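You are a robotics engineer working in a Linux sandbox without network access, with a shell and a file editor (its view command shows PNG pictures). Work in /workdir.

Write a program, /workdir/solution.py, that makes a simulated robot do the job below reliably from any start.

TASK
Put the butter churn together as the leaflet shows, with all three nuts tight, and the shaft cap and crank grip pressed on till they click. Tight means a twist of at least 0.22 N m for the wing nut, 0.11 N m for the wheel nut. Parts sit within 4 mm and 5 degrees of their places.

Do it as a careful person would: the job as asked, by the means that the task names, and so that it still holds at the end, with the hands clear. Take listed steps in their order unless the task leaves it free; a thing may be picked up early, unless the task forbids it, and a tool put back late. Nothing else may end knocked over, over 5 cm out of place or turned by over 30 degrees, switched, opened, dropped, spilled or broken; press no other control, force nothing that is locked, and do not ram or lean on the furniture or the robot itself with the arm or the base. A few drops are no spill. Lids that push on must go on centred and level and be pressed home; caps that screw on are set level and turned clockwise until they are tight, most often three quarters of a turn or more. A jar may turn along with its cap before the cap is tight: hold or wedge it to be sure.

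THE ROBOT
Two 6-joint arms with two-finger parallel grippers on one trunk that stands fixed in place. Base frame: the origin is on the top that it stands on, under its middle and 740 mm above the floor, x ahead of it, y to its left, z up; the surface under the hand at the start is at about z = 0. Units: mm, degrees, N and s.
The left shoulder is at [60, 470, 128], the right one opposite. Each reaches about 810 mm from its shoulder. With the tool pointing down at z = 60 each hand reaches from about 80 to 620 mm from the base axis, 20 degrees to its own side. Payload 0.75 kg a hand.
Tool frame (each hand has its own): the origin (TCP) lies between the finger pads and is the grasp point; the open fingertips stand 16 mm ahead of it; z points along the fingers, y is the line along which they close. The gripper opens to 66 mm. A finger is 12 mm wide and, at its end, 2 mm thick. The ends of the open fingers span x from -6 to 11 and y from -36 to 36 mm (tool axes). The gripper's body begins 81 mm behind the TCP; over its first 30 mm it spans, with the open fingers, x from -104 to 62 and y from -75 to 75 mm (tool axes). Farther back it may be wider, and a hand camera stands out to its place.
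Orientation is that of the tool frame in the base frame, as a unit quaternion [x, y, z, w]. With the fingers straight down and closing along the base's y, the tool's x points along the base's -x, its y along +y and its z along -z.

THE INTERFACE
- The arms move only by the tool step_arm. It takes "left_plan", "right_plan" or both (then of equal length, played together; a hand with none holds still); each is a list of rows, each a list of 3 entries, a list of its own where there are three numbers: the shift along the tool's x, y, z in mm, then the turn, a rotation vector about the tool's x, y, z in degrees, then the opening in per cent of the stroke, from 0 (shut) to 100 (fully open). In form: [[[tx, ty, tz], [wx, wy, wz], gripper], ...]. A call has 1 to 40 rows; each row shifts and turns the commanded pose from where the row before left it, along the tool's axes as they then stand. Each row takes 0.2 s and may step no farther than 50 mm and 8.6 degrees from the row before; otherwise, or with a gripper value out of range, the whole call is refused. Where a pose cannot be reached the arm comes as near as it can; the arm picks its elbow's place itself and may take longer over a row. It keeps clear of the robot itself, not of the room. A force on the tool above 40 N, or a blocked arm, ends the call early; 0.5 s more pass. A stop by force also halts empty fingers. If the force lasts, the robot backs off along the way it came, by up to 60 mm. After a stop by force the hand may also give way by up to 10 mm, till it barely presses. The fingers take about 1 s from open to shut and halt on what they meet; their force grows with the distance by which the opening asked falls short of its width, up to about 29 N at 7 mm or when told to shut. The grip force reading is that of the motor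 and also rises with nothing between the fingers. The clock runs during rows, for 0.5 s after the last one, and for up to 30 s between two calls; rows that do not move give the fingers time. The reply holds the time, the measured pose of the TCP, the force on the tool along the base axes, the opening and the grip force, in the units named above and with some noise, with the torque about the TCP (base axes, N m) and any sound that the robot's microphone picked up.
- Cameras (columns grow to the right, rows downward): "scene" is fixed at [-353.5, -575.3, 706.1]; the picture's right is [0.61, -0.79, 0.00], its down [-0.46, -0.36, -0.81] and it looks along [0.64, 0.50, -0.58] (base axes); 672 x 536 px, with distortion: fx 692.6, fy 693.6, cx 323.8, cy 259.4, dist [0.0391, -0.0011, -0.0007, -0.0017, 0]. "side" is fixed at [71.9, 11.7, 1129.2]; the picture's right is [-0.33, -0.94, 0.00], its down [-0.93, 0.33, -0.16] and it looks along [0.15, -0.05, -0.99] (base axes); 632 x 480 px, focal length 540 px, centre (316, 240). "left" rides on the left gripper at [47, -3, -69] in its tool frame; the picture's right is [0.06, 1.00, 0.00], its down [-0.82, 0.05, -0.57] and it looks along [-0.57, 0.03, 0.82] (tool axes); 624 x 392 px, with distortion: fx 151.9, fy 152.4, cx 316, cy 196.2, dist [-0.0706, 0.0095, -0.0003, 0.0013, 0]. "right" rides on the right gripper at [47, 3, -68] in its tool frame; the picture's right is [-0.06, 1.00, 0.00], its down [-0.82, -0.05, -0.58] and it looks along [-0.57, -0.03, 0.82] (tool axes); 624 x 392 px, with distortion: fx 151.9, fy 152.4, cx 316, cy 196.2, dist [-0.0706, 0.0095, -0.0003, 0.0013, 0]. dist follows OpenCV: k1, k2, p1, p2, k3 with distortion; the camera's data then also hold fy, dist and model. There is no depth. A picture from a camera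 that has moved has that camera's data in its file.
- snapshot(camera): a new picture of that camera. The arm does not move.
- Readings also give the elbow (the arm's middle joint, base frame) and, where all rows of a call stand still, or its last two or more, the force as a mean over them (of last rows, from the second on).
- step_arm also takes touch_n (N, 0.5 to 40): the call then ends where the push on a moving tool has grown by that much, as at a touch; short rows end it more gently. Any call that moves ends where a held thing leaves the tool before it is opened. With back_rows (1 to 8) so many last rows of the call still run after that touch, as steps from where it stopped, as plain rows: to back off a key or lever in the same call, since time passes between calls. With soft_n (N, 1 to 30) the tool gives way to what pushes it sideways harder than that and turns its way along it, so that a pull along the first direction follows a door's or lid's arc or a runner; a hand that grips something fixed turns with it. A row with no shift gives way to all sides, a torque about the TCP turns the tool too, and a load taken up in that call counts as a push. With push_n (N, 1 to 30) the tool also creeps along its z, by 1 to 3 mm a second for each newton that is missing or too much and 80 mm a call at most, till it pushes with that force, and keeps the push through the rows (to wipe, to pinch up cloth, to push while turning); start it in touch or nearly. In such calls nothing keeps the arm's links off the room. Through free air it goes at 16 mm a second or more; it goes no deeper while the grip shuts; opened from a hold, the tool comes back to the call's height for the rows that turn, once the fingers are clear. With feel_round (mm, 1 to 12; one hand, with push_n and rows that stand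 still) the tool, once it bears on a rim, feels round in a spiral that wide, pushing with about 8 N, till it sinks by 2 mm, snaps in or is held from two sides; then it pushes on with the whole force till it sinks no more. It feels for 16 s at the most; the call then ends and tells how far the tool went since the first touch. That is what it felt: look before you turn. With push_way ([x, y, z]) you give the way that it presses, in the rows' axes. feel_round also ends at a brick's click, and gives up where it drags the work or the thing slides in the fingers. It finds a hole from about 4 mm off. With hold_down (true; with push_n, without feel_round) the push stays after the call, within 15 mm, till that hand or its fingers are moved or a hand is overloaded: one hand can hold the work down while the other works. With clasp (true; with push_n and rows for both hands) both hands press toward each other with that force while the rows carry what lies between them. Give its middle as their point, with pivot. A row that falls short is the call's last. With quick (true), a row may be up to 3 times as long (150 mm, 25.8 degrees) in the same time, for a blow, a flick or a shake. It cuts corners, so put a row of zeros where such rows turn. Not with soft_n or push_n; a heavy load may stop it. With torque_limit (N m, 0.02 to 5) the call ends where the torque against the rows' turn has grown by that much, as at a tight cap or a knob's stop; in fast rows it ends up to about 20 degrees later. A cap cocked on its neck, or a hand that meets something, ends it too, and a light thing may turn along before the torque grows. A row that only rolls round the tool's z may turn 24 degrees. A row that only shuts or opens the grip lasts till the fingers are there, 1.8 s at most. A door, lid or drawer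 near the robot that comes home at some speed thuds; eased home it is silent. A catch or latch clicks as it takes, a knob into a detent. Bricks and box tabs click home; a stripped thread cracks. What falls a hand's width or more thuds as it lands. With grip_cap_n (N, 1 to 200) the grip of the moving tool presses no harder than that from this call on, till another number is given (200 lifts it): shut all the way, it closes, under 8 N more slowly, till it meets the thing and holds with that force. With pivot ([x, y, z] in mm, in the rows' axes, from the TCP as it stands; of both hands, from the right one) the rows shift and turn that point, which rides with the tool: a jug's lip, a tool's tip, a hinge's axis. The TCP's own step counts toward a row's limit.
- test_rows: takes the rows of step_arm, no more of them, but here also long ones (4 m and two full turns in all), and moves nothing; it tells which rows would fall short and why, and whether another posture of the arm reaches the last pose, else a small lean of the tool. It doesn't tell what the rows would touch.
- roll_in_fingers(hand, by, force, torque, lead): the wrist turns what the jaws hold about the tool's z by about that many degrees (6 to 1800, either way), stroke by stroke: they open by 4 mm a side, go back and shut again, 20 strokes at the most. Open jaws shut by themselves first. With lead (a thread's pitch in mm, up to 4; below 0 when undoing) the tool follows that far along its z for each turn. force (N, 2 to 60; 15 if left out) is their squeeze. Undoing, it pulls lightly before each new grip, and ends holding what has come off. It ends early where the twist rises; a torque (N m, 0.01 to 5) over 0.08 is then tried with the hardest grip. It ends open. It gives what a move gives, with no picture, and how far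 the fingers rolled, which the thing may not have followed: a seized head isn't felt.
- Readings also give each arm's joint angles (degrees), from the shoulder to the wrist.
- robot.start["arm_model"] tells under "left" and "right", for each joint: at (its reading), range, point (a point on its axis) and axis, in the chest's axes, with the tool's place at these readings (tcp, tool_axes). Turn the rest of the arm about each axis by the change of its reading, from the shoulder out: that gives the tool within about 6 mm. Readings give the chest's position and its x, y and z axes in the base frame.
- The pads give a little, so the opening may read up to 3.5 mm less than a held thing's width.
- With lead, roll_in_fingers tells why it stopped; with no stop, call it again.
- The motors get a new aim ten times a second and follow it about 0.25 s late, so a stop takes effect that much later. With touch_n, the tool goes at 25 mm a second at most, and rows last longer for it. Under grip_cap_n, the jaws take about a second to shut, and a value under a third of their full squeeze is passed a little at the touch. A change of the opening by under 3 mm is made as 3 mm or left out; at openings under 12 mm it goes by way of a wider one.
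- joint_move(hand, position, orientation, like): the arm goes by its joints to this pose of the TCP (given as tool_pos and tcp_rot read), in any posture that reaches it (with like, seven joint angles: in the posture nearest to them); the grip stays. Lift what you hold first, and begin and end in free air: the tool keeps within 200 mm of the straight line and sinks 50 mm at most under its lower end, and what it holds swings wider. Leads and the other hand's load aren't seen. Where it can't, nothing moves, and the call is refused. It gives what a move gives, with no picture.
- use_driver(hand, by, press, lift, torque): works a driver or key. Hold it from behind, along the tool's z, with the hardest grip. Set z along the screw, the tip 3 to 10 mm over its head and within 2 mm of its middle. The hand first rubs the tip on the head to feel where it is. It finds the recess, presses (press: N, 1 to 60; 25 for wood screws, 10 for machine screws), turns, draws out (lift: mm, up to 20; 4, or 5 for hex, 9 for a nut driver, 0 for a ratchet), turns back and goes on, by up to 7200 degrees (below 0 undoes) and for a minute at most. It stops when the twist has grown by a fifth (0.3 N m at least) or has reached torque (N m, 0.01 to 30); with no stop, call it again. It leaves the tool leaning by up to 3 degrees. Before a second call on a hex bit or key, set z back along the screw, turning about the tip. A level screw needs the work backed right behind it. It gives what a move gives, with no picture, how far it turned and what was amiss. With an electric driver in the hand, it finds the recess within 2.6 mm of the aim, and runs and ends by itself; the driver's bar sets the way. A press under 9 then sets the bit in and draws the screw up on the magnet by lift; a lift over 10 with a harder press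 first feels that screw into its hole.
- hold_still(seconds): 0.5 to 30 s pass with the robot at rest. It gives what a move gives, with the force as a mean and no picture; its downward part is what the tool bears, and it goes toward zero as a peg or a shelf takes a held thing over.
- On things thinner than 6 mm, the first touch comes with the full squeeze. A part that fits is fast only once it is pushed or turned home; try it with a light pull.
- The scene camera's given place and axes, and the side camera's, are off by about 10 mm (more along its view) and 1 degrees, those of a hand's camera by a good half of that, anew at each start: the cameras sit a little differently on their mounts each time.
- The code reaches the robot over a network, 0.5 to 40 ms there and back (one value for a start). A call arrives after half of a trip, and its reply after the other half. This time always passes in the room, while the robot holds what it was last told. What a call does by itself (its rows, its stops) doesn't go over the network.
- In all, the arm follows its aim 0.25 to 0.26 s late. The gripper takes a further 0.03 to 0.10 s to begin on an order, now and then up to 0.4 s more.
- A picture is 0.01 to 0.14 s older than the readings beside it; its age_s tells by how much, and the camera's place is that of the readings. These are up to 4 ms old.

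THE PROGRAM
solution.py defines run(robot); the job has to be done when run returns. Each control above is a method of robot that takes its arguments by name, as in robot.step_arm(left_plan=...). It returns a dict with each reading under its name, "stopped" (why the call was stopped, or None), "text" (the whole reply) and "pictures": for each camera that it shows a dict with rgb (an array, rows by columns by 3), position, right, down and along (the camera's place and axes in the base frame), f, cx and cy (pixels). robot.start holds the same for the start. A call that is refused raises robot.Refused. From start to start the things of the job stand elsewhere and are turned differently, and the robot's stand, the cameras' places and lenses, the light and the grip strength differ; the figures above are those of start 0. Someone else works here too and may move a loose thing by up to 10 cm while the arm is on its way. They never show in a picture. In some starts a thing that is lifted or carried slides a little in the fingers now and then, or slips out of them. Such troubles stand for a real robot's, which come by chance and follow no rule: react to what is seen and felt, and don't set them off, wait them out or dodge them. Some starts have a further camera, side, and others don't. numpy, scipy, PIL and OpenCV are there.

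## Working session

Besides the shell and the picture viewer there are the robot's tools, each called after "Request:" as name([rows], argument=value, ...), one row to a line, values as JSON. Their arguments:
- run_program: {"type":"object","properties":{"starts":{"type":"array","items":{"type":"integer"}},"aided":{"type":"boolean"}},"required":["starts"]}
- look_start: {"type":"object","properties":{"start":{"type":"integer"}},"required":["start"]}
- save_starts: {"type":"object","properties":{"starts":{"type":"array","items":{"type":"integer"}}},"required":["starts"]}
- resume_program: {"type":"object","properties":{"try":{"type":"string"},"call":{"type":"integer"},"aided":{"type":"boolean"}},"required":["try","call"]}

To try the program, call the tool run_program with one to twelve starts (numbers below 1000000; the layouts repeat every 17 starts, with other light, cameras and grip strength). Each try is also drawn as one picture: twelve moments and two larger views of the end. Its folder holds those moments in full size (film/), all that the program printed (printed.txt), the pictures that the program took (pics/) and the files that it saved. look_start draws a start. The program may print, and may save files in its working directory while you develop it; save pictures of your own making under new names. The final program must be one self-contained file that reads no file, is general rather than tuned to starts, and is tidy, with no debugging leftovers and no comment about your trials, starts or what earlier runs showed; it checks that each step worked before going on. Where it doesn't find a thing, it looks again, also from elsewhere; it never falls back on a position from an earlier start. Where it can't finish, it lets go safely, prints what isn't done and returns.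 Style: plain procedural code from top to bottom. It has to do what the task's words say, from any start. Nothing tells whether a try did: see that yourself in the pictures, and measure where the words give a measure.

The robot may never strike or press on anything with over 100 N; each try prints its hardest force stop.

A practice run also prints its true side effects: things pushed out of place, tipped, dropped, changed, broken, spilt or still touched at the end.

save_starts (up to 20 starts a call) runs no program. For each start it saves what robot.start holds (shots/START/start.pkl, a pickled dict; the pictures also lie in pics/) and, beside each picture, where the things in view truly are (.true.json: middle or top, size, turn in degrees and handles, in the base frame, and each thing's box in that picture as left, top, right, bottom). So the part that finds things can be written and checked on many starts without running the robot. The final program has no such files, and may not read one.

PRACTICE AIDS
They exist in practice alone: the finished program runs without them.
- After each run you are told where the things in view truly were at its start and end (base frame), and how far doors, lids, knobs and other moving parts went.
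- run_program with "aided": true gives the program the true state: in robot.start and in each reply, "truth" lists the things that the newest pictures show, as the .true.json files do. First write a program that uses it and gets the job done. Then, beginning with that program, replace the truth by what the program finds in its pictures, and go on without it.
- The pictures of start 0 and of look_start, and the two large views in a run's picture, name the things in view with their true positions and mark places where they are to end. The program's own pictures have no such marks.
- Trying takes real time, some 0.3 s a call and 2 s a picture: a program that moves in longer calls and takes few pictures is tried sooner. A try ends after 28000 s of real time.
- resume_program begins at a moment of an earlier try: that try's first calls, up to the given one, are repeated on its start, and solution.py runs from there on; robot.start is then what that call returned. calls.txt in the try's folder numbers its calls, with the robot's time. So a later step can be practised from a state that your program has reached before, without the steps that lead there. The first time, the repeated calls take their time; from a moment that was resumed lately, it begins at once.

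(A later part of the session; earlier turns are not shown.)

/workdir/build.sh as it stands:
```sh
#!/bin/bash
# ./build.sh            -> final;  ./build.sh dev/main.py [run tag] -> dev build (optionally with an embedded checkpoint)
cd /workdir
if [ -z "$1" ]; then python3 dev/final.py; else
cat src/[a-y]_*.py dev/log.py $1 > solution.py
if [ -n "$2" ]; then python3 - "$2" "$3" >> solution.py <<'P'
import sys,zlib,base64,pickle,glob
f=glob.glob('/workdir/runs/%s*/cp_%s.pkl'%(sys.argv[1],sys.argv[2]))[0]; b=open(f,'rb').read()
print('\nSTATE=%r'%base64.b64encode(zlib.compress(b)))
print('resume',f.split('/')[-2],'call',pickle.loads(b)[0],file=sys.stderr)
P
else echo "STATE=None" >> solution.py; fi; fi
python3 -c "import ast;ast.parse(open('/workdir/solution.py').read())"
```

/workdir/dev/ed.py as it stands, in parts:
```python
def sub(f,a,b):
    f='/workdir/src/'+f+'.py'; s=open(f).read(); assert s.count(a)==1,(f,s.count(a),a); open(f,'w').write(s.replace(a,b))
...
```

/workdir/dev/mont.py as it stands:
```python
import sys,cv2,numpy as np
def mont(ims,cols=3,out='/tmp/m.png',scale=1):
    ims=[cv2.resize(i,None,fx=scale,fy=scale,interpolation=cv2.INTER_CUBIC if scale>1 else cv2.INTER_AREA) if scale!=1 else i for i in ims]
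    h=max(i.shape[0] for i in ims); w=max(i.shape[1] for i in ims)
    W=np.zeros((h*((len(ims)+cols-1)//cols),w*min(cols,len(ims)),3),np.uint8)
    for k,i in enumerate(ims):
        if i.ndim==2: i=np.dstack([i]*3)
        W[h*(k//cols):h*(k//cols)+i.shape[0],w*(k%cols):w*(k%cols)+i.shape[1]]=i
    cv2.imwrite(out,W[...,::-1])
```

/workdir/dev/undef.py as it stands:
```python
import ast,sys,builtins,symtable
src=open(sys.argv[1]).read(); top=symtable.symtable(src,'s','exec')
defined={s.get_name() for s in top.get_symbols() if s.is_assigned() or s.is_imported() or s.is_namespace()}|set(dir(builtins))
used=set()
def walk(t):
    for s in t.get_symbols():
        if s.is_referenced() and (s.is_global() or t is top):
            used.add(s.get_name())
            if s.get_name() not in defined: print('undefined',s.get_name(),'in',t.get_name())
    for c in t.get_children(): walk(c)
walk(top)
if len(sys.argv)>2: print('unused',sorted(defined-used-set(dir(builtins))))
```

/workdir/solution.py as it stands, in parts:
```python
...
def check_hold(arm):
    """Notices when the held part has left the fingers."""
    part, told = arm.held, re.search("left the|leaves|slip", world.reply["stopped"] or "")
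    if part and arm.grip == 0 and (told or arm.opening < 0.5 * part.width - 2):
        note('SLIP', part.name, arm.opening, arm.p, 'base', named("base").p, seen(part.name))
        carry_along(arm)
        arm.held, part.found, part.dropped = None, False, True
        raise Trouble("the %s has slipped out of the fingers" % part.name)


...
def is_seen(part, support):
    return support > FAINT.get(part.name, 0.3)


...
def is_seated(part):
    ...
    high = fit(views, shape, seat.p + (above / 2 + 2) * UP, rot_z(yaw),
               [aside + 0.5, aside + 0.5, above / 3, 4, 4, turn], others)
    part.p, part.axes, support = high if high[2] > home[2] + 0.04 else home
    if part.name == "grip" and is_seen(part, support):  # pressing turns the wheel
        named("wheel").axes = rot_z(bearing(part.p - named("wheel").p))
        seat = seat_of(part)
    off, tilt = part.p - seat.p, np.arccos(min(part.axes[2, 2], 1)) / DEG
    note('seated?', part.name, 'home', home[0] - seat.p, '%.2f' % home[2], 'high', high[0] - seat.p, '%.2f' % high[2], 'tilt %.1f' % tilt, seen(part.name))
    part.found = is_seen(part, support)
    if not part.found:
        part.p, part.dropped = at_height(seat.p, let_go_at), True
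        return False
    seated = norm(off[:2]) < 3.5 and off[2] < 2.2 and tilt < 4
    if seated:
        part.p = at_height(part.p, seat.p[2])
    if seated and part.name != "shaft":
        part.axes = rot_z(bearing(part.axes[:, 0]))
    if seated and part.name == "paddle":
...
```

```bash
cd /workdir; cat dev/off.py dev/log.py dev/slips.sh dev/ed.py
```

```text
"offline loader: exec the src files into this namespace"
import glob,pickle,sys,time,json
sys.path.insert(0,'/workdir/dev')
from mont import mont
for _f in sorted(glob.glob('/workdir/src/[a-y]_*.py')): exec(compile(open(_f).read(),_f,'exec'))
np.set_printoptions(precision=2,suppress=True,linewidth=200)
def start(s): return pickle.load(open(f'/workdir/shots/{s}/start.pkl','rb'))
def boot(s): set_up(Record(start=start(s)))
def armof(h): return world.arms[HANDS.index(h)]
def load(path):
    d=pickle.load(open(f'/workdir/runs/{path}/log.pkl','rb')); set_up(Record(start=d['start']))
    for e in d['log']:
        if 'view' in e:
            v=Record(**e['view']); v.arm=armof(v.arm); v.arm.errors=e['errors']; place_camera(v); e['v']=v
    return d
def virt(v,c,half=30,n=300,up=UP):
    "virtual pinhole view looking at c; +-half mm at c"
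    d=np.array(c,float)-v.eye; d/=norm(d)
    if abs(d@up)>0.97: up=-v.frame[:,1]*-1
    r=np.cross(d,up); r/=norm(r); dn=np.cross(d,r)
    g=np.linspace(-half,half,n); P=c+g[None,:,None]*r+g[:,None,None]*dn
    uv=project(v,P).astype('f4'); im=cv2.remap(v.rgb,uv,None,cv2.INTER_CUBIC)
    def to(X):
        X=np.array(X,float)-v.eye; t=norm(np.array(c)-v.eye)/(X@d)
        return np.stack([(X@r*t+half)/(2*half)*(n-1),(X@dn*t+half)/(2*half)*(n-1)],-1)
    return im,to
def gam(im,g=0.75): return (255*(im/255.)**g).astype('u1')
def overlay(v,items,c,half,n=300,g=0.75):
    im,to=virt(v,c,half,n); im=gam(im,g).copy()
    for shape,p,axes in items:
        P,W=seen_edges(v,shape,p,axes)
        for u in to(P@axes.T+p):
            if 0<=u[0]<n-1 and 0<=u[1]<n-1: im[int(u[1]+.5),int(u[0]+.5)]=(0,255,255); im[int(u[1]+.5)-1,int(u[0]+.5)]=(0,0,255)
    return im
NAMES={'churn base':'base','churn jar':'jar','churn shaft':'shaft','churn paddle':'paddle','seal ring':'seal','churn lid':'lid','small pinion':'pinion','spacer bush':'spacer','crank wheel':'wheel','cork stopper':'cork','wing nut':'wing nut','shaft cap':'cap','wheel nut':'wheel nut','crank grip':'grip'}

import cv2 as _cv
def loadrun(prefix):
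    f=sorted(glob.glob(f'/workdir/runs/{prefix}*/log.pkl'))[0]; d=pickle.load(open(f,'rb')); d['dir']=f[:-8]
    world.arms=[Record(**a) for a in d['arms']]; world.shapes=make_shapes()
    d['pics']=sorted(glob.glob(d['dir']+'/pics/*.png'),key=lambda n:int(n.split('/')[-1].split('_')[0]))[-d['snaps']:]
    d['fits']=[e for e in d['log'] if e['tag']=='fit']
    return d
def unpack(d,v):
    v=Record(**v); v.arm=armof(v.arm); place_camera(v,v.errors); f=d['pics'][v.snap-1]; assert v.arm.name in f,f
    v.rgb=_cv.imread(f)[...,::-1].copy(); return v
def showfit(d,k,half=None,n=330,maxv=4,at=None):
    e=d['fits'][k]; s=world.shapes[e['name']]; p,A,sc=e['out']; c=p+A@np.array(at if at is not None else [0,0,(s.height-10)/2],float)
    if at is None and len(s.edges): c=p+A@((s.edges[:,:3].max(0)+s.edges[:,:3].min(0))/2)
    out=[]
    for v in e['views'][:maxv]:
        im=overlay(unpack(d,v),[(s,p,A)],c,half or 1.3*max(s.radius,np.ptp(s.edges[:,2])/2),n); _cv.putText(im,'%d %s %.2f'%(k,e['name'],sc),(3,12),0,.45,(255,255,0)); out.append(im)
    return out
def runviews(prefix,tags=None):
    d=loadrun(prefix); out=[]
    for e in d['log']:
        if 'view' in e and (tags is None or e['tag'] in tags):
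            v=unpack(d,e['view']); v.tag=e['tag']; out.append(v)
    return d,out

QUIET=[False]
def note(*a):
    if not QUIET[0]: print('  ',*a)
def seen(n): return ''
def cp(prefix,tag):
    "load a checkpoint into world"
    f=glob.glob(f'/workdir/runs/{prefix}*/cp_{tag}.pkl')[0]; n,d=pickle.load(open(f,'rb')); vars(world).update(d); world.shapes=make_shapes()
    for p in world.parts: p.shape=world.shapes[p.name]
    vars(world).setdefault('dice',np.random.default_rng(0)); vars(world).setdefault('setbacks',0)
    for p in world.parts: vars(p).setdefault('dropped',False)
_cp=cp
def cp(*a):
    r=_cp(*a)
    for p in world.parts: vars(p).setdefault('missed',0)
    return r
import pickle,time as _time,zlib,base64,traceback
LIMIT=4000; LOG=[]; CALLS=[0]; SNAPS=[0]; T0=_time.time()
np.set_printoptions(precision=2,suppress=True,linewidth=200)
class Spy:
    def __init__(s,r): s.r=r; s.start=r.start; s.Refused=r.Refused
    def __getattr__(s,n):
        f=getattr(s.r,n)
        def g(**k):
            CALLS[0]+=1; SNAPS[0]+=n=='snapshot'; return f(**k)
        return g
def keep(tag,**k):
    k['tag']=tag; k['call']=CALLS[0]; k['reply']={a:b for a,b in world.reply.items() if a!='pictures'}; LOG.append(k)
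def packview(v):
    d={a:(b.name if a=='arm' else b) for a,b in vars(v).items() if a in('arm','q','matrix','dist','opening')}
    d['snap']=getattr(v,'snap',None); d['errors']=v.arm.errors.copy(); return d
def keepview(tag,v,**k): keep(tag,view=packview(v),errors=v.arm.errors.copy(),**k)
def dump(): pickle.dump(dict(log=LOG,snaps=SNAPS[0],arms=[{k:v for k,v in vars(a).items() if k!='held'} for a in world.arms]),open('log.pkl','wb'))
def checkpoint(tag):
    shapes=[(p,p.shape) for p in world.parts]
    for p in world.parts: p.shape=None
    d={k:v for k,v in vars(world).items() if k not in('robot','shapes','views')}; d['reply']={a:b for a,b in world.reply.items() if a!='pictures'}
    pickle.dump((CALLS[0],d),open('cp_%s.pkl'%tag,'wb'))
    for p,s in shapes: p.shape=s
    note('[cp %s call %d clock %.0f real %.0f]'%(tag,CALLS[0],world.reply['clock'],_time.time()-T0))
def restore(robot):
    CALLS[0],d=pickle.loads(zlib.decompress(base64.b64decode(STATE))); vars(world).update(d); world.robot=Spy(robot)
    world.shapes=make_shapes(); world.views=[]
    for p in world.parts: p.shape=world.shapes[p.name]
NAMES={'churn base':'base','churn jar':'jar','churn shaft':'shaft','churn paddle':'paddle','seal ring':'seal','churn lid':'lid','small pinion':'pinion','spacer bush':'spacer','crank wheel':'wheel','cork stopper':'cork','wing nut':'wing nut','shaft cap':'cap','wheel nut':'wheel nut','crank grip':'grip'}
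def truth(name=None):
    out=[]
    for c in ('side',):
        try: out+=[t for t in world.robot.snapshot(camera=c).get('truth') or [] if t not in out]
        except Exception: pass
    return [(NAMES.get(t['name']),t['centre'],t['yaw'],t['tilt'],t['foot_top_z']) for t in out if name is None or NAMES.get(t['name'])==name]
def truth_parts():
    world.shapes=make_shapes(); world.parts=[]
    for t in world.robot.start['truth']:
        if t['name'] not in NAMES: continue
        n=NAMES[t['name']]; c=np.array(t['centre'],float); A=rot_z(t['yaw']); p=at_height(c,4 if n=='shaft' else 0)
        if n=='wing nut': A=A@rot_x(90); p=c-A@[0,0,10]
        if n=='grip': A=A@rot_z(180)@rot_y(86); p=c-A@[0,0,24]
        if n=='lid': p=p-A@[0,3.5,0]
        world.parts.append(Record(name=n,found=True,p=p,axes=A,shape=world.shapes[n]))
        if n=='shaft': world.parts.append(Record(name='holder',found=True,p=at_height(p,0),axes=np.eye(3),shape=world.shapes['holder']))
    x0=[p for p in world.parts if p.name=='shaft'][0].p[0]+110
    world.leaflet_balls=np.vstack([rod((x0+0.5*z+10,-220,z),(x0+0.5*z+10,280,z),20) for z in range(0,301,25)])
def P(name,k=0): return [p for p in world.parts if p.name==name][k]
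def dev_calibrate():
    L,R=world.arms; rng=np.random.default_rng(0); V=[]
    park=lambda a:travel(a,at_height(a.shoulder+polar(250,0),260),facing(0))
    for a in world.arms: reset_aim(a)
    park(R)
    for a in world.arms:
        s=1 if a is L else -1
        for k in range(16):
            for _ in range(200):
                az=-s*rng.uniform(-5,75); p=at_height(a.shoulder+polar(rng.uniform(260,520),az),rng.uniform(130,260))
                ax=rot_z(az)@rot_x(rng.uniform(-20,20)*(k%3==0))@rot_z(-az)@facing(az*.5+rng.uniform(-90,90),rng.uniform(-15,15)*(k%2))
                if within_reach(a,p,ax) and clearance(a,joints_for(a,p,ax),obstacles(a))>35: break
            travel(a,p,ax); v=look(a); find_table(v); V.append(v); keepview('cal',v,aim=a.aim)
        park(a)
    print(calibrate(V,((16,1),(10,2),(4,4))),L.errors,R.errors)

_look=look
TRUTH={}
def look(arm):
    r=world.robot.snapshot(camera=arm.name); v=make_view(arm,r["pictures"][arm.name]); v.snap=SNAPS[0]
    new={}
    for t in r.get('truth') or []: new.setdefault(NAMES.get(t['name']),[]).append(t)
    for k,ts in new.items(): TRUTH[k]=(SNAPS[0],ts)
    return v
def seen(name):
    if name not in TRUTH: return '<no truth>'
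    n,ts=TRUTH[name]; out=[]; b=TRUTH.get('base',(0,[None]))[1][0]
    for t in ts:
        c=np.array(t['centre'],float); rel=b and name!='base' and t['foot_top_z'][0]>8
        if rel: c=(c-b['centre'])@rot_z(b['yaw'])
        out.append('%s(%.0f,%.0f) z%s y%s t%s'%('rel' if rel else 'at',c[0],c[1],t['foot_top_z'][0],t['yaw'],t['tilt']))
    return '<%s%s>'%('; '.join(out),'' if n==SNAPS[0] else ' old%d'%(SNAPS[0]-n))
_find_parts=find_parts
def find_parts(views,wanted):
    for v in views: keepview('find',v)
    return _find_parts(views,wanted)
_fit=fit
def fit(views,shape,p,axes,spread,others=(),pivot=None,basis=np.eye(3),search=True):
    r=_fit(views,shape,p,axes,spread,others,pivot,basis,search)
    LOG.append(dict(tag='fit',call=CALLS[0],name=[k for k,s in world.shapes.items() if s is shape][0],views=[packview(v) for v in views],p0=p,axes0=axes,spread=spread,pivot=pivot,basis=basis,others=[(o.name,o.p,o.axes) for o in others],out=r))
    if VERBOSE: print('   fit#%d %s n%d'%(sum(e['tag']=='fit' for e in LOG)-1,LOG[-1]['name'],len(views)),r[0],'d',r[0]-p,rot_vector(r[1]@axes.T),'s %.2f'%r[2])
    return r
VERBOSE=False
NOTES=open('notes.txt','w')
def note(*a): print('%d|%d'%(CALLS[0],SNAPS[0]),*[round(float(x),2) if isinstance(x,(float,np.floating)) else x for x in a],file=NOTES,flush=True)
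def M(arm): return np.array(world.reply[arm.name+'_moment'])
def heard(): return [l for l in world.reply['text'].split('\n') if any(w in l.lower() for w in('sound','hear','click','crack','microph'))]
_restore=restore
def restore(robot):
    _restore(robot)
    vars(world).setdefault('dice',np.random.default_rng(0)); vars(world).setdefault('setbacks',0)
    for a in world.arms: vars(a).setdefault('rows',np.inf)
    if not hasattr(world.arms[0],'level'):
        for a in world.arms: a.settled=(np.zeros(6),np.zeros(6))
    for p in world.parts:
        for k,v in dict(urged=0,clicks=0,dropped=False,wedged=0,missed=0).items(): vars(p).setdefault(k,v)
_take_readings=take_readings
def take_readings(reply):
    _take_readings(reply)
    for l in reply['text'].split('\n'):
        if l.startswith('heard'): note('HEARD',l)

_examine=examine
def examine(part):
    if _time.time()-T0>LIMIT: raise KeyError('TIME LIMIT')
    return _examine(part)
_look_at_churn=look_at_churn
def look_at_churn(part):
    if _time.time()-T0>LIMIT+200: raise KeyError('TIME LIMIT')
    return _look_at_churn(part)
_restore2=restore
def restore(robot):
    _restore2(robot)
    for p in world.parts:
        if hasattr(p,'grasp'): vars(p.grasp).setdefault('snug',False)
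#!/bin/bash
for d in /workdir/runs/$1*; do echo "$(basename $d): $(grep -h 'TROUBLE' $d/notes.txt | sed 's/^[0-9|]* TROUBLE the //; s/ of the fingers//; s/fingers have not got hold of the/no-hold/' | cut -c1-40 | uniq -c | awk '{n=$1; $1=""; printf "%s%s;", $0, (n>1?" x" n:"")}' | cut -c1-${W:-400}) => $(tail -1 $d/printed.txt | cut -c1-60)"; done
def sub(f,a,b):
    f='/workdir/src/'+f+'.py'; s=open(f).read(); assert s.count(a)==1,(f,s.count(a),a); open(f,'w').write(s.replace(a,b))
def setdef(f,name,text):
    "replace a top-level def"
    import re
    f='/workdir/src/'+f+'.py'; s=open(f).read()
    m=re.search(r'^def %s\(.*?(?=^\S|\Z)'%name,s,re.S|re.M) ; assert m,(f,name)
    m2=re.compile(r'^def %s\(.*?\n(?=\n\n\S|\n*\Z)'%name,re.S|re.M).search(s); assert m2
    open(f,'w').write(s[:m2.start()]+(text.strip('\n')+'\n' if text else '')+(s[m2.end():] if text else s[m2.end():].lstrip('\n')))
```

```bash
cd /workdir; cp -r src old/src_054; python3 - <<'E'
exec(open('dev/ed.py').read())
sub('c_motion',"arm.opening < 0.5 * part.width - 2):","arm.opening < max(0.5 * part.width - 2, 1)):")
sub('m_steps',"    part.found = is_seen(part, support)\n","    part.found = is_seen(part, support - 0.14 * (part.name == \"jar\"))  # the base's ring looks like the jar's foot\n")
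E
./build.sh; python3 dev/undef.py solution.py; wc solution.py; grep -n "note(\|seen(part.name\|truth" solution.py | head
```

```text
never used: [] lines 2761 longest 129 over 130: 0
  2761  17713 131244 solution.py
```

Request:
run_program(starts=[140,141,142,143,144,145,146,147,148,149,150,151], aided=false)

```text
start 140: the program ran to its end; ended at 2900 s after 1551 calls; force stops 0; side effects: none; picture: runs/055_start140/film.png
truly, at the start (base frame, mm): churn base middle [274.0, 61.0, 74.0], turned -74.0 degrees; churn jar middle [274.0, 255.0, 56.0], turned 67.0 degrees; churn shaft middle [400.0, 230.0, 83.0], turned -90.0 degrees; churn paddle middle [462.0, 351.0, 15.0], turned -98.0 degrees; churn paddle middle [526.0, 541.0, 15.0], turned -152.0 degrees; seal ring middle [289.0, 564.0, 7.0], turned -7.0 degrees; churn lid middle [181.0, -174.0, 28.0], turned -86.0 degrees; small pinion middle [378.0, -280.0, 8.0], turned 135.0 degrees; spacer bush middle [380.0, -159.0, 6.0], turned 61.0 degrees; crank wheel middle [271.0, -357.0, 14.0], turned 99.0 degrees; cork stopper middle [71.0, 157.0, 13.0], turned -52.0 degrees; wing nut middle [127.0, 53.0, 8.0], turned 42.0 degrees; wing nut middle [450.0, -125.0, 8.0], turned 84.0 degrees; shaft cap middle [317.0, 473.0, 8.0], turned 149.0 degrees; wheel nut middle [425.0, 42.0, 11.0], turned -177.0 degrees; crank grip middle [470.0, 237.0, 10.0], turned 132.0 degrees
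truly, at the end (base frame, mm): churn base middle [246.0, 77.0, 74.0], turned -77.0 degrees; churn jar middle [245.0, 76.0, 66.0], turned 54.0 degrees; churn shaft middle [246.0, 76.0, 96.0], turned -94.0 degrees; churn paddle middle [245.0, 77.0, 62.0], turned -94.0 degrees; churn paddle middle [246.0, 77.0, 92.0], turned 176.0 degrees; seal ring middle [244.0, 76.0, 118.0], turned -95.0 degrees; churn lid middle [250.0, 77.0, 152.0], turned -77.0 degrees; small pinion middle [246.0, 77.0, 159.0], turned 95.0 degrees; spacer bush middle [296.0, 88.0, 145.0], turned 123.0 degrees; crank wheel middle [296.0, 88.0, 165.0], turned 95.0 degrees; cork stopper middle [214.0, 69.0, 140.0], turned 55.0 degrees; wing nut middle [229.0, 147.0, 149.0], turned -167.0 degrees; wing nut middle [263.0, 7.0, 149.0], turned -82.0 degrees; shaft cap middle [246.0, 77.0, 175.0], turned 92.0 degrees; wheel nut middle [296.0, 88.0, 183.0], turned -22.0 degrees; crank grip middle [294.0, 117.0, 188.0], turned -60.0 degrees
Trying again: the wing nut has slipped out of the fingers
Trying again: the wing nut has slid in the fingers
The churn is put together.

start 141: the program ran to its end; ended at 2450 s after 1338 calls; force stops 0; side effects: none; picture: runs/055_start141/film.png
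truly, at the start (base frame, mm): churn base middle [290.0, 0.0, 74.0], turned -81.0 degrees; churn jar middle [99.0, 176.0, 56.0], turned -91.0 degrees; churn shaft middle [350.0, 180.0, 83.0], turned -90.0 degrees; churn paddle middle [301.0, 447.0, 15.0], turned 84.0 degrees; churn paddle middle [543.0, 333.0, 15.0], turned -63.0 degrees; seal ring middle [329.0, 291.0, 7.0], turned 174.0 degrees; churn lid middle [35.0, -187.0, 28.0], turned -101.0 degrees; small pinion middle [312.0, -444.0, 8.0], turned 159.0 degrees; spacer bush middle [377.0, -438.0, 6.0], turned -175.0 degrees; crank wheel middle [308.0, -291.0, 14.0], turned 164.0 degrees; cork stopper middle [418.0, -37.0, 13.0], turned -137.0 degrees; wing nut middle [369.0, -204.0, 8.0], turned -95.0 degrees; wing nut middle [175.0, -162.0, 8.0], turned -156.0 degrees; shaft cap middle [115.0, -50.0, 8.0], turned 108.0 degrees; wheel nut middle [416.0, -173.0, 11.0], turned -54.0 degrees; crank grip middle [175.0, -74.0, 10.0], turned -76.0 degrees
truly, at the end (base frame, mm): churn base middle [258.0, 80.0, 74.0], turned -72.0 degrees; churn jar middle [259.0, 80.0, 66.0], turned -75.0 degrees; churn shaft middle [259.0, 80.0, 96.0], turned -105.0 degrees; churn paddle middle [259.0, 80.0, 92.0], turned -14.0 degrees; churn paddle middle [258.0, 80.0, 62.0], turned 165.0 degrees; seal ring middle [259.0, 80.0, 118.0], turned 144.0 degrees; churn lid middle [262.0, 81.0, 152.0], turned -72.0 degrees; small pinion middle [258.0, 80.0, 159.0], turned -23.0 degrees; spacer bush middle [307.0, 96.0, 145.0], turned 98.0 degrees; crank wheel middle [307.0, 96.0, 165.0], turned 117.0 degrees; cork stopper middle [227.0, 70.0, 140.0], turned -152.0 degrees; wing nut middle [236.0, 149.0, 149.0], turned -169.0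 degrees; wing nut middle [281.0, 12.0, 149.0], turned -81.0 degrees; shaft cap middle [258.0, 80.0, 175.0], turned 123.0 degrees; wheel nut middle [307.0, 96.0, 183.0], turned 161.0 degrees; crank grip middle [294.0, 122.0, 188.0], turned -28.0 degrees
The churn is put together.

start 142: the program ran to its end; ended at 2973 s after 1562 calls; force stops 3, the hardest at 40 N; side effects: none; picture: runs/055_start142/film.png
truly, at the start (base frame, mm): churn base middle [280.0, 46.0, 74.0], turned -102.0 degrees; churn jar middle [217.0, 312.0, 56.0], turned -160.0 degrees; churn shaft middle [400.0, 230.0, 83.0], turned -90.0 degrees; churn paddle middle [524.0, 362.0, 15.0], turned 2.0 degrees; churn paddle middle [378.0, 546.0, 15.0], turned -142.0 degrees; seal ring middle [231.0, 497.0, 7.0], turned -160.0 degrees; churn lid middle [304.0, -165.0, 28.0], turned -90.0 degrees; small pinion middle [157.0, -138.0, 8.0], turned -92.0 degrees; spacer bush middle [421.0, -328.0, 6.0], turned -63.0 degrees; crank wheel middle [94.0, -300.0, 14.0], turned 32.0 degrees; cork stopper middle [143.0, 186.0, 13.0], turned 117.0 degrees; wing nut middle [97.0, 69.0, 8.0], turned -164.0 degrees; wing nut middle [340.0, -335.0, 8.0], turned 39.0 degrees; shaft cap middle [444.0, 123.0, 8.0], turned 149.0 degrees; wheel nut middle [547.0, -219.0, 11.0], turned 82.0 degrees; crank grip middle [425.0, -1.0, 10.0], turned -159.0 degrees
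truly, at the end (base frame, mm): churn base middle [276.0, 69.0, 74.0], turned -94.0 degrees; churn jar middle [276.0, 68.0, 66.0], turned 155.0 degrees; churn shaft middle [275.0, 69.0, 96.0], turned -77.0 degrees; churn paddle middle [275.0, 68.0, 62.0], turned -79.0 degrees; churn paddle middle [275.0, 69.0, 92.0], turned -168.0 degrees; seal ring middle [275.0, 68.0, 118.0], turned -159.0 degrees; churn lid middle [278.0, 69.0, 152.0], turned -94.0 degrees; small pinion middle [274.0, 70.0, 159.0], turned 25.0 degrees; crank wheel middle [325.0, 66.0, 164.0], turned -88.0 degrees; cork stopper middle [241.0, 72.0, 140.0], turned -152.0 degrees; wing nut middle [281.0, 141.0, 149.0], turned 10.0 degrees; wing nut middle [270.0, -3.0, 149.0], turned 100.0 degrees; shaft cap middle [274.0, 70.0, 175.0], turned 160.0 degrees; wheel nut middle [325.0, 66.0, 183.0], turned -143.0 degrees; crank grip middle [326.0, 37.0, 188.0], turned -19.0 degrees
Trying again: the grip has not clicked
Trying again: the grip has not clicked
Trying again: the grip has not clicked
Trying again: the grip has not clicked
The churn is put together.

start 143: the program ran to its end; ended at 3578 s after 1936 calls; force stops 0; side effects: none; picture: runs/055_start143/film.png
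truly, at the start (base frame, mm): churn base middle [425.0, 88.0, 74.0], turned 85.0 degrees; churn jar middle [230.0, 272.0, 56.0], turned 76.0 degrees; churn shaft middle [450.0, 230.0, 83.0], turned -90.0 degrees; churn paddle middle [541.0, 270.0, 15.0], turned -12.0 degrees; churn paddle middle [484.0, 417.0, 15.0], turned 143.0 degrees; seal ring middle [312.0, 461.0, 7.0], turned -87.0 degrees; churn lid middle [353.0, -148.0, 28.0], turned -86.0 degrees; small pinion middle [241.0, -258.0, 8.0], turned -143.0 degrees; spacer bush middle [395.0, -311.0, 6.0], turned 108.0 degrees; crank wheel middle [288.0, -359.0, 14.0], turned -169.0 degrees; cork stopper middle [285.0, 22.0, 13.0], turned -16.0 degrees; wing nut middle [502.0, -81.0, 8.0], turned -168.0 degrees; wing nut middle [463.0, -203.0, 8.0], turned 175.0 degrees; shaft cap middle [306.0, 100.0, 8.0], turned -34.0 degrees; wheel nut middle [542.0, -311.0, 11.0], turned 43.0 degrees; crank grip middle [152.0, -25.0, 10.0], turned -67.0 degrees
truly, at the end (base frame, mm): churn base middle [334.0, 129.0, 74.0], turned 112.0 degrees; churn jar middle [334.0, 128.0, 66.0], turned 63.0 degrees; churn shaft middle [333.0, 128.0, 96.0], turned -111.0 degrees; churn paddle middle [333.0, 128.0, 62.0], turned -21.0 degrees; churn paddle middle [333.0, 128.0, 92.0], turned 69.0 degrees; seal ring middle [333.0, 127.0, 118.0], turned -131.0 degrees; churn lid middle [336.0, 130.0, 152.0], turned -68.0 degrees; small pinion middle [332.0, 129.0, 159.0], turned -100.0 degrees; crank wheel middle [380.0, 149.0, 165.0], turned -60.0 degrees; cork stopper middle [302.0, 116.0, 140.0], turned 56.0 degrees; wing nut middle [361.0, 62.0, 149.0], turned -87.0 degrees; wing nut middle [306.0, 196.0, 149.0], turned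 17.0 degrees; shaft cap middle [332.0, 129.0, 175.0], turned -32.0 degrees; wheel nut middle [380.0, 148.0, 183.0], turned -8.0 degrees; crank grip middle [395.0, 124.0, 188.0], turned 47.0 degrees
Trying again: the paddle is not where it was
Trying again: the pinion is not where it was
Trying again: the pinion is not where it was
Trying again: the pinion is not where it was
Trying again: the fingers do not get round the grip
Trying again: the fingers do not get round the grip
Trying again: the grip is not where it was
The churn is put together.

start 144: the program ran to its end; ended at 2770 s after 1489 calls; force stops 0; side effects: none; picture: runs/055_start144/film.png
truly, at the start (base frame, mm): churn base middle [320.0, -47.0, 74.0], turned -89.0 degrees; churn jar middle [303.0, 142.0, 56.0], turned -174.0 degrees; churn shaft middle [400.0, 130.0, 83.0], turned -90.0 degrees; churn paddle middle [289.0, 365.0, 15.0], turned 125.0 degrees; churn paddle middle [440.0, 322.0, 15.0], turned 149.0 degrees; seal ring middle [120.0, 146.0, 7.0], turned -3.0 degrees; churn lid middle [100.0, -265.0, 28.0], turned -176.0 degrees; small pinion middle [414.0, -403.0, 8.0], turned -137.0 degrees; spacer bush middle [458.0, -268.0, 6.0], turned -93.0 degrees; crank wheel middle [300.0, -217.0, 14.0], turned -113.0 degrees; cork stopper middle [393.0, -201.0, 13.0], turned -33.0 degrees; wing nut middle [91.0, -32.0, 8.0], turned -45.0 degrees; wing nut middle [443.0, 57.0, 8.0], turned -83.0 degrees; shaft cap middle [152.0, -35.0, 8.0], turned 137.0 degrees; wheel nut middle [407.0, -519.0, 11.0], turned 162.0 degrees; crank grip middle [191.0, -116.0, 10.0], turned 2.0 degrees
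truly, at the end (base frame, mm): churn base middle [271.0, 80.0, 74.0], turned -68.0 degrees; churn jar middle [271.0, 80.0, 66.0], turned 174.0 degrees; churn shaft middle [271.0, 79.0, 96.0], turned -98.0 degrees; churn paddle middle [270.0, 79.0, 92.0], turned 82.0 degrees; churn paddle middle [271.0, 80.0, 62.0], turned 82.0 degrees; seal ring middle [271.0, 79.0, 118.0], turned 12.0 degrees; churn lid middle [274.0, 81.0, 152.0], turned -68.0 degrees; small pinion middle [271.0, 79.0, 159.0], turned 76.0 degrees; spacer bush middle [318.0, 99.0, 145.0], turned 105.0 degrees; crank wheel middle [318.0, 98.0, 164.0], turned 57.0 degrees; cork stopper middle [240.0, 67.0, 140.0], turned -46.0 degrees; wing nut middle [244.0, 147.0, 149.0], turned -164.0 degrees; wing nut middle [298.0, 14.0, 149.0], turned -89.0 degrees; shaft cap middle [270.0, 79.0, 175.0], turned 152.0 degrees; wheel nut middle [318.0, 99.0, 183.0], turned 71.0 degrees; crank grip middle [334.0, 123.0, 188.0], turned -57.0 degrees
The churn is put together.

start 145: the program ran to its end; ended at 1613 s after 913 calls; force stops 0; side effects: none; picture: runs/055_start145/film.png
truly, at the start (base frame, mm): churn base middle [330.0, 13.0, 74.0], turned -93.0 degrees; churn jar middle [329.0, 239.0, 56.0], turned -6.0 degrees; churn shaft middle [450.0, 180.0, 83.0], turned -90.0 degrees; churn paddle middle [545.0, 288.0, 15.0], turned -66.0 degrees; churn paddle middle [499.0, 448.0, 15.0], turned 19.0 degrees; seal ring middle [338.0, 422.0, 7.0], turned 133.0 degrees; churn lid middle [302.0, -211.0, 28.0], turned -90.0 degrees; small pinion middle [418.0, -346.0, 8.0], turned 45.0 degrees; spacer bush middle [430.0, -228.0, 6.0], turned 157.0 degrees; crank wheel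 middle [609.0, -457.0, 14.0], turned 40.0 degrees; cork stopper middle [221.0, 174.0, 13.0], turned 16.0 degrees; wing nut middle [448.0, -28.0, 8.0], turned 122.0 degrees; wing nut middle [511.0, -425.0, 8.0], turned 8.0 degrees; shaft cap middle [200.0, 292.0, 8.0], turned -69.0 degrees; wheel nut middle [594.0, -308.0, 11.0], turned -77.0 degrees; crank grip middle [130.0, -68.0, 10.0], turned 177.0 degrees
truly, at the end (base frame, mm): churn base middle [293.0, 99.0, 74.0], turned -72.0 degrees; churn jar middle [292.0, 98.0, 66.0], turned -20.0 degrees; churn shaft middle [292.0, 99.0, 96.0], turned -103.0 degrees; churn paddle middle [292.0, 98.0, 62.0], turned -104.0 degrees; churn paddle middle [293.0, 98.0, 92.0], turned -14.0 degrees; seal ring middle [292.0, 97.0, 118.0], turned 88.0 degrees; churn lid middle [296.0, 101.0, 152.0], turned -73.0 degrees; small pinion middle [418.0, -346.0, 8.0], turned 45.0 degrees; spacer bush middle [430.0, -228.0, 6.0], turned 157.0 degrees; crank wheel middle [609.0, -457.0, 14.0], turned 40.0 degrees; cork stopper middle [138.0, 239.0, 13.0], turned 16.0 degrees; wing nut middle [511.0, -425.0, 8.0], turned 8.0 degrees; shaft cap middle [200.0, 292.0, 8.0], turned -69.0 degrees; wheel nut middle [594.0, -308.0, 11.0], turned -77.0 degrees; crank grip middle [130.0, -68.0, 10.0], turned 177.0 degrees; poaching cup middle [390.0, 835.0, 24.0], turned -10.0 degrees
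Trying again: the wing nut has slipped out of the fingers
Trying again: the wing nut is not to be found
Giving up: the wing nut is not to be found
Not done: the wing nut, the wing nut, tightening the first wing nut, the cork, the pinion, the cap, the spacer, the wheel, the wheel nut, the grip

start 146: the program ran to its end; ended at 2584 s after 1382 calls; force stops 0; side effects: none; picture: runs/055_start146/film.png
truly, at the start (base frame, mm): churn base middle [301.0, 55.0, 74.0], turned -90.0 degrees; churn jar middle [143.0, 214.0, 56.0], turned -127.0 degrees; churn shaft middle [400.0, 230.0, 83.0], turned -90.0 degrees; churn paddle middle [424.0, 323.0, 15.0], turned -173.0 degrees; churn paddle middle [542.0, 480.0, 15.0], turned -96.0 degrees; seal ring middle [238.0, 464.0, 7.0], turned -114.0 degrees; churn lid middle [181.0, -219.0, 28.0], turned 101.0 degrees; small pinion middle [517.0, -230.0, 8.0], turned 139.0 degrees; spacer bush middle [463.0, -183.0, 6.0], turned 35.0 degrees; crank wheel middle [324.0, -475.0, 14.0], turned -88.0 degrees; cork stopper middle [313.0, -153.0, 13.0], turned 122.0 degrees; wing nut middle [473.0, -93.0, 8.0], turned 156.0 degrees; wing nut middle [397.0, 113.0, 8.0], turned 100.0 degrees; shaft cap middle [465.0, 109.0, 8.0], turned -100.0 degrees; wheel nut middle [452.0, -232.0, 11.0], turned -71.0 degrees; crank grip middle [311.0, 269.0, 10.0], turned 43.0 degrees
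truly, at the end (base frame, mm): churn base middle [289.0, 87.0, 74.0], turned -83.0 degrees; churn jar middle [289.0, 88.0, 66.0], turned -145.0 degrees; churn shaft middle [289.0, 88.0, 96.0], turned -122.0 degrees; churn paddle middle [288.0, 88.0, 92.0], turned 148.0 degrees; churn paddle middle [288.0, 87.0, 62.0], turned 148.0 degrees; seal ring middle [290.0, 87.0, 118.0], turned -132.0 degrees; churn lid middle [293.0, 88.0, 152.0], turned -83.0 degrees; small pinion middle [289.0, 88.0, 159.0], turned 146.0 degrees; crank wheel middle [341.0, 94.0, 164.0], turned 94.0 degrees; cork stopper middle [257.0, 84.0, 140.0], turned 97.0 degrees; wing nut middle [280.0, 159.0, 149.0], turned 19.0 degrees; wing nut middle [297.0, 16.0, 149.0], turned -76.0 degrees; shaft cap middle [289.0, 88.0, 175.0], turned -85.0 degrees; wheel nut middle [341.0, 94.0, 183.0], turned 164.0 degrees; crank grip middle [339.0, 123.0, 188.0], turned -76.0 degrees
Trying again: the wing nut has slid in the fingers
The churn is put together.

start 147: the program ran to its end; ended at 3108 s after 1816 calls; force stops 0; side effects: none; picture: runs/055_start147/film.png
truly, at the start (base frame, mm): churn base middle [410.0, 31.0, 74.0], turned -34.0 degrees; churn jar middle [177.0, 107.0, 56.0], turned -80.0 degrees; churn shaft middle [450.0, 180.0, 83.0], turned -90.0 degrees; churn paddle middle [489.0, 403.0, 15.0], turned -82.0 degrees; churn paddle middle [398.0, 275.0, 15.0], turned 169.0 degrees; seal ring middle [214.0, 397.0, 7.0], turned 111.0 degrees; churn lid middle [402.0, -261.0, 28.0], turned -77.0 degrees; small pinion middle [271.0, -158.0, 8.0], turned -90.0 degrees; spacer bush middle [539.0, -442.0, 6.0], turned 167.0 degrees; crank wheel middle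 [569.0, -306.0, 14.0], turned -41.0 degrees; cork stopper middle [317.0, 236.0, 13.0], turned -98.0 degrees; wing nut middle [129.0, -219.0, 8.0], turned -56.0 degrees; wing nut middle [663.0, -372.0, 8.0], turned 134.0 degrees; shaft cap middle [522.0, 266.0, 8.0], turned 173.0 degrees; wheel nut middle [502.0, -132.0, 11.0], turned 107.0 degrees; crank grip middle [172.0, -101.0, 10.0], turned -97.0 degrees
truly, at the end (base frame, mm): churn base middle [328.0, 124.0, 74.0], turned -48.0 degrees; churn jar middle [328.0, 123.0, 66.0], turned -71.0 degrees; churn paddle middle [328.0, 123.0, 92.0], turned -112.0 degrees; churn paddle middle [328.0, 123.0, 62.0], turned 158.0 degrees; seal ring middle [327.0, 123.0, 118.0], turned 54.0 degrees; churn lid middle [330.0, 127.0, 152.0], turned -48.0 degrees; small pinion middle [327.0, 124.0, 159.0], turned -25.0 degrees; spacer bush middle [365.0, 159.0, 145.0], turned -152.0 degrees; crank wheel middle [365.0, 159.0, 165.0], turned 150.0 degrees; cork stopper middle [303.0, 103.0, 140.0], turned 172.0 degrees; wing nut middle [376.0, 71.0, 149.0], turned 97.0 degrees; wing nut middle [279.0, 177.0, 149.0], turned 4.0 degrees; shaft cap middle [327.0, 124.0, 175.0], turned -173.0 degrees; wheel nut middle [365.0, 159.0, 183.0], turned 161.0 degrees; crank grip middle [340.0, 173.0, 188.0], turned 85.0 degrees; poaching cup middle [390.0, 835.0, 24.0], turned -10.0 degrees
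Trying again: the seal has slid in the fingers
Trying again: the lid has slid in the fingers
Trying again: the wing nut has slid in the fingers
The churn is put together.

start 148: the program ran to its end; ended at 2734 s after 1562 calls; force stops 0; side effects: none; picture: runs/055_start148/film.png
truly, at the start (base frame, mm): churn base middle [438.0, 29.0, 74.0], turned 124.0 degrees; churn jar middle [203.0, 198.0, 56.0], turned -33.0 degrees; churn shaft middle [450.0, 180.0, 83.0], turned -90.0 degrees; churn paddle middle [549.0, 289.0, 15.0], turned -84.0 degrees; churn paddle middle [540.0, 394.0, 15.0], turned -175.0 degrees; seal ring middle [364.0, 471.0, 7.0], turned -87.0 degrees; churn lid middle [332.0, -247.0, 28.0], turned -87.0 degrees; small pinion middle [353.0, -373.0, 8.0], turned 145.0 degrees; spacer bush middle [435.0, -172.0, 6.0], turned -129.0 degrees; crank wheel middle [387.0, -519.0, 14.0], turned 152.0 degrees; cork stopper middle [215.0, -69.0, 13.0], turned -129.0 degrees; wing nut middle [575.0, -306.0, 8.0], turned -89.0 degrees; wing nut middle [196.0, -185.0, 8.0], turned -15.0 degrees; shaft cap middle [394.0, 210.0, 8.0], turned -44.0 degrees; wheel nut middle [152.0, -121.0, 11.0], turned -68.0 degrees; crank grip middle [335.0, 202.0, 10.0], turned 64.0 degrees
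truly, at the end (base frame, mm): churn base middle [329.0, 122.0, 74.0], turned 118.0 degrees; churn jar middle [328.0, 122.0, 66.0], turned -15.0 degrees; churn shaft middle [329.0, 121.0, 96.0], turned -103.0 degrees; churn paddle middle [329.0, 121.0, 92.0], turned -103.0 degrees; churn paddle middle [328.0, 121.0, 62.0], turned 167.0 degrees; seal ring middle [327.0, 122.0, 118.0], turned -131.0 degrees; churn lid middle [332.0, 123.0, 152.0], turned -62.0 degrees; small pinion middle [329.0, 122.0, 159.0], turned -91.0 degrees; spacer bush middle [374.0, 146.0, 145.0], turned -71.0 degrees; crank wheel middle [374.0, 146.0, 165.0], turned -65.0 degrees; cork stopper middle [300.0, 106.0, 140.0], turned 157.0 degrees; wing nut middle [363.0, 59.0, 149.0], turned 96.0 degrees; wing nut middle [295.0, 186.0, 149.0], turned 22.0 degrees; shaft cap middle [329.0, 122.0, 175.0], turned 109.0 degrees; wheel nut middle [374.0, 146.0, 183.0], turned 125.0 degrees; crank grip middle [386.0, 120.0, 188.0], turned 24.0 degrees
The churn is put together.

start 149: the program ran to its end; ended at 2436 s after 1293 calls; force stops 0; side effects: none; picture: runs/055_start149/film.png
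truly, at the start (base frame, mm): churn base middle [262.0, 86.0, 74.0], turned -108.0 degrees; churn jar middle [123.0, 294.0, 56.0], turned 60.0 degrees; churn shaft middle [350.0, 230.0, 83.0], turned -90.0 degrees; churn paddle middle [455.0, 370.0, 15.0], turned 50.0 degrees; churn paddle middle [441.0, 535.0, 15.0], turned 35.0 degrees; seal ring middle [255.0, 452.0, 7.0], turned 18.0 degrees; churn lid middle [155.0, -157.0, 28.0], turned 84.0 degrees; small pinion middle [281.0, -101.0, 8.0], turned 41.0 degrees; spacer bush middle [260.0, -192.0, 6.0], turned -12.0 degrees; crank wheel middle [303.0, -359.0, 14.0], turned -14.0 degrees; cork stopper middle [385.0, -231.0, 13.0], turned 122.0 degrees; wing nut middle [352.0, -149.0, 8.0], turned -160.0 degrees; wing nut middle [455.0, -319.0, 8.0], turned -13.0 degrees; shaft cap middle [221.0, 306.0, 8.0], turned -172.0 degrees; wheel nut middle [457.0, -225.0, 11.0], turned 88.0 degrees; crank grip middle [322.0, 305.0, 10.0], turned -149.0 degrees
truly, at the end (base frame, mm): churn base middle [262.0, 89.0, 74.0], turned -108.0 degrees; churn jar middle [262.0, 87.0, 66.0], turned 76.0 degrees; churn shaft middle [262.0, 88.0, 96.0], turned -102.0 degrees; churn paddle middle [261.0, 88.0, 62.0], turned -12.0 degrees; churn paddle middle [261.0, 88.0, 92.0], turned -12.0 degrees; seal ring middle [261.0, 87.0, 118.0], turned -72.0 degrees; churn lid middle [265.0, 88.0, 152.0], turned -108.0 degrees; small pinion middle [261.0, 89.0, 159.0], turned 83.0 degrees; spacer bush middle [310.0, 73.0, 145.0], turned -14.0 degrees; crank wheel middle [311.0, 74.0, 165.0], turned -113.0 degrees; cork stopper middle [230.0, 98.0, 140.0], turned 108.0 degrees; wing nut middle [239.0, 20.0, 149.0], turned -94.0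 degrees; wing nut middle [284.0, 157.0, 149.0], turned -174.0 degrees; wheel nut middle [310.0, 73.0, 183.0], turned -154.0 degrees; crank grip middle [299.0, 47.0, 188.0], turned -55.0 degrees
The churn is put together.

start 150: the program ran to its end; ended at 1657 s after 837 calls; force stops 0; side effects: ch jar broken; picture: runs/055_start150/film.png
truly, at the start (base frame, mm): churn base middle [388.0, -123.0, 74.0], turned 77.0 degrees; churn jar middle [184.0, 31.0, 56.0], turned 101.0 degrees; churn shaft middle [450.0, 180.0, 83.0], turned -90.0 degrees; churn paddle middle [451.0, 314.0, 15.0], turned -127.0 degrees; churn paddle middle [406.0, 477.0, 15.0], turned -60.0 degrees; seal ring middle [289.0, 324.0, 7.0], turned -88.0 degrees; churn lid middle [170.0, -141.0, 28.0], turned 87.0 degrees; small pinion middle [404.0, -283.0, 8.0], turned -175.0 degrees; spacer bush middle [551.0, -458.0, 6.0], turned 71.0 degrees; crank wheel middle [267.0, -316.0, 14.0], turned 139.0 degrees; cork stopper middle [523.0, -143.0, 13.0], turned -77.0 degrees; wing nut middle [603.0, -294.0, 8.0], turned 164.0 degrees; wing nut middle [521.0, -238.0, 8.0], turned -126.0 degrees; shaft cap middle [376.0, 160.0, 8.0], turned -24.0 degrees; wheel nut middle [378.0, -363.0, 11.0], turned -147.0 degrees; crank grip middle [238.0, 145.0, 10.0], turned 58.0 degrees
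truly, at the end (base frame, mm): churn base middle [289.0, 95.0, 74.0], turned 116.0 degrees; churn jar middle [-6298.0, 5737.0, -60714.0], turned 106.0 degrees; churn shaft middle [450.0, 180.0, 83.0], turned -90.0 degrees; churn paddle middle [451.0, 314.0, 15.0], turned -127.0 degrees; churn paddle middle [406.0, 477.0, 15.0], turned -60.0 degrees; seal ring middle [289.0, 324.0, 7.0], turned -88.0 degrees; churn lid middle [170.0, -141.0, 28.0], turned 87.0 degrees; small pinion middle [404.0, -283.0, 8.0], turned -175.0 degrees; spacer bush middle [551.0, -458.0, 6.0], turned 71.0 degrees; crank wheel middle [267.0, -316.0, 14.0], turned 139.0 degrees; cork stopper middle [523.0, -143.0, 13.0], turned -77.0 degrees; wing nut middle [603.0, -294.0, 8.0], turned 164.0 degrees; wing nut middle [521.0, -238.0, 8.0], turned -126.0 degrees; shaft cap middle [378.0, 262.0, 8.0], turned 98.0 degrees; wheel nut middle [378.0, -363.0, 11.0], turned -147.0 degrees; crank grip middle [295.0, 464.0, 24.0], turned -33.0 degrees
Trying again: the wing nut is not to be found
Trying again: the jar has slipped out of the fingers
Trying again: the jar is not to be found
Giving up: the jar is not to be found
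Not done: the jar, the shaft, the paddle, the paddle, the seal, the lid, the wing nut, the wing nut, tightening the first wing nut, the cork, the pinion, the cap, the spacer, the wheel, the wheel nut, the grip

start 151: the program ran to its end; ended at 2835 s after 1526 calls; force stops 1, the hardest at 46 N; side effects: none; picture: runs/055_start151/film.png
truly, at the start (base frame, mm): churn base middle [221.0, 96.0, 74.0], turned -166.0 degrees; churn jar middle [137.0, 269.0, 56.0], turned -97.0 degrees; churn shaft middle [400.0, 230.0, 83.0], turned -90.0 degrees; churn paddle middle [544.0, 347.0, 15.0], turned -6.0 degrees; churn paddle middle [445.0, 492.0, 15.0], turned 159.0 degrees; seal ring middle [283.0, 311.0, 7.0], turned -161.0 degrees; churn lid middle [331.0, -163.0, 28.0], turned -3.0 degrees; small pinion middle [376.0, -54.0, 8.0], turned -73.0 degrees; spacer bush middle [444.0, -55.0, 6.0], turned 55.0 degrees; crank wheel middle [363.0, -345.0, 14.0], turned -15.0 degrees; cork stopper middle [444.0, 107.0, 13.0], turned -171.0 degrees; wing nut middle [539.0, -238.0, 8.0], turned -147.0 degrees; wing nut middle [390.0, 15.0, 8.0], turned -23.0 degrees; shaft cap middle [431.0, 295.0, 8.0], turned 100.0 degrees; wheel nut middle [500.0, -388.0, 11.0], turned -70.0 degrees; crank grip middle [138.0, -236.0, 10.0], turned 47.0 degrees
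truly, at the end (base frame, mm): churn base middle [219.0, 99.0, 74.0], turned -168.0 degrees; churn jar middle [219.0, 98.0, 66.0], turned -84.0 degrees; churn shaft middle [220.0, 98.0, 96.0], turned -109.0 degrees; churn paddle middle [219.0, 99.0, 62.0], turned 158.0 degrees; churn paddle middle [219.0, 99.0, 92.0], turned 68.0 degrees; seal ring middle [219.0, 97.0, 118.0], turned -177.0 degrees; churn lid middle [220.0, 95.0, 152.0], turned -168.0 degrees; small pinion middle [220.0, 99.0, 159.0], turned -10.0 degrees; spacer bush middle [230.0, 49.0, 145.0], turned 81.0 degrees; crank wheel middle [230.0, 49.0, 164.0], turned 8.0 degrees; cork stopper middle [212.0, 131.0, 140.0], turned 155.0 degrees; wing nut middle [149.0, 84.0, 149.0], turned -113.0 degrees; wing nut middle [290.0, 114.0, 149.0], turned -165.0 degrees; shaft cap middle [220.0, 99.0, 175.0], turned 82.0 degrees; wheel nut middle [231.0, 49.0, 183.0], turned 175.0 degrees; crank grip middle [259.0, 53.0, 188.0], turned 90.0 degrees
Trying again: the wing nut has slid in the fingers
Trying again: the wing nut has slid in the fingers
Trying again: the fingers have not got hold of the wing nut
Trying again: the wing nut has slid in the fingers
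Trying again: the wheel does not sit in its place
The churn is put together.
```

View /workdir/runs/055_start150/film.png

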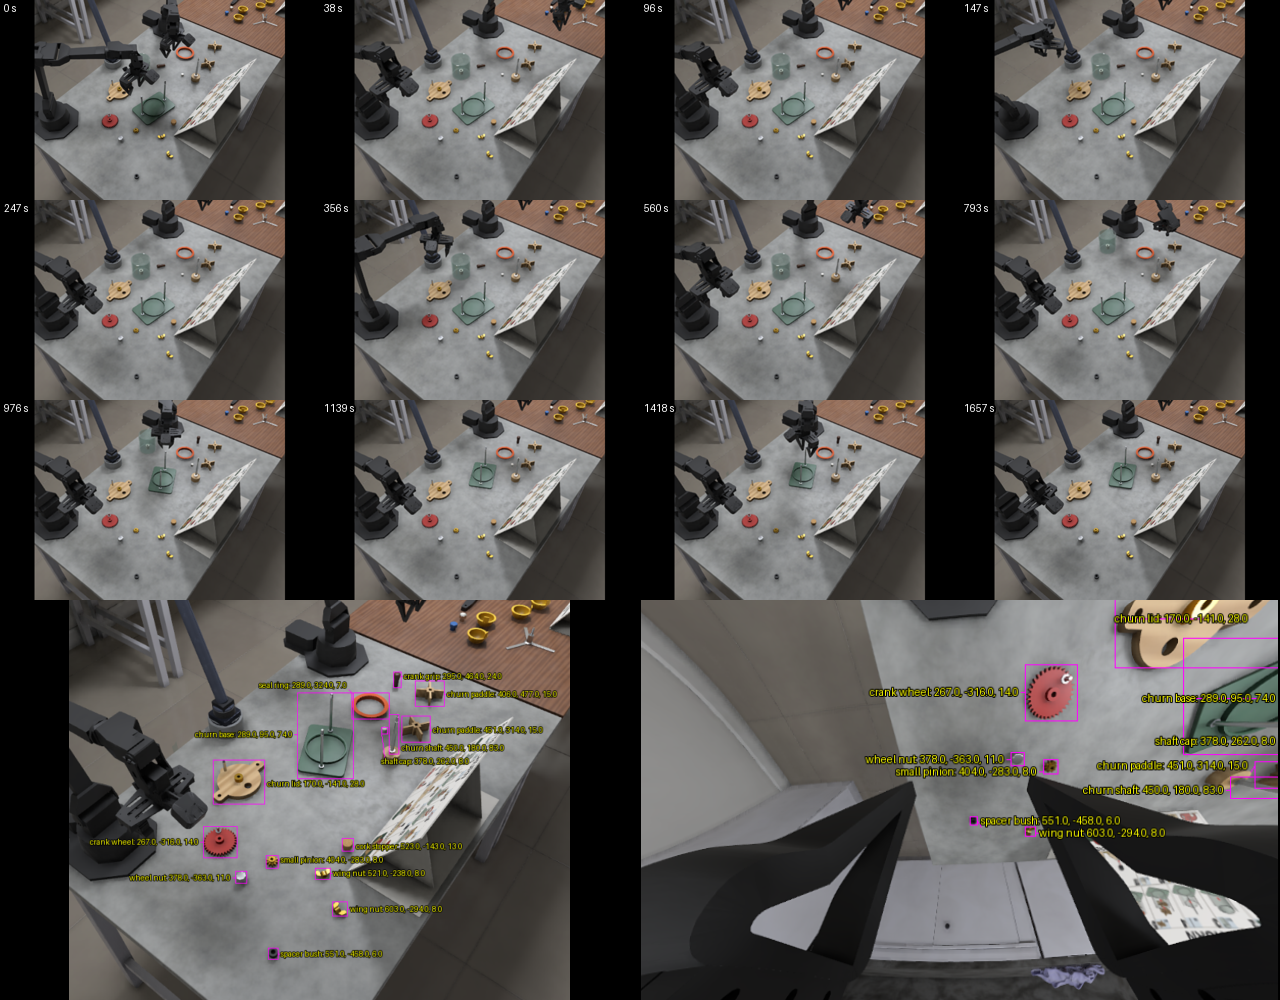

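```bash
cd /workdir; ls runs/055_start150; ls runs/055_start150/film; grep -n -i "left the\|stopp\|thud\|heard" runs/055_start150/calls.txt | head; sed -n 1,5p runs/055_start150/calls.txt | cut -c1-300; wc -l runs/055_start150/calls.txt
```

```text
calls.txt
film
film.png
pics
printed.txt
solution.py
00_0s.png
01_38s.png
02_96s.png
03_147s.png
04_247s.png
05_356s.png
06_560s.png
07_793s.png
08_976s.png
09_1139s.png
10_1418s.png
11_1657s.png
1 0.8 s joint_move
2 2.9 s step_arm
3 3.7 s joint_move
4 5.8 s step_arm
5 9.0 s step_arm
837 runs/055_start150/calls.txt
```

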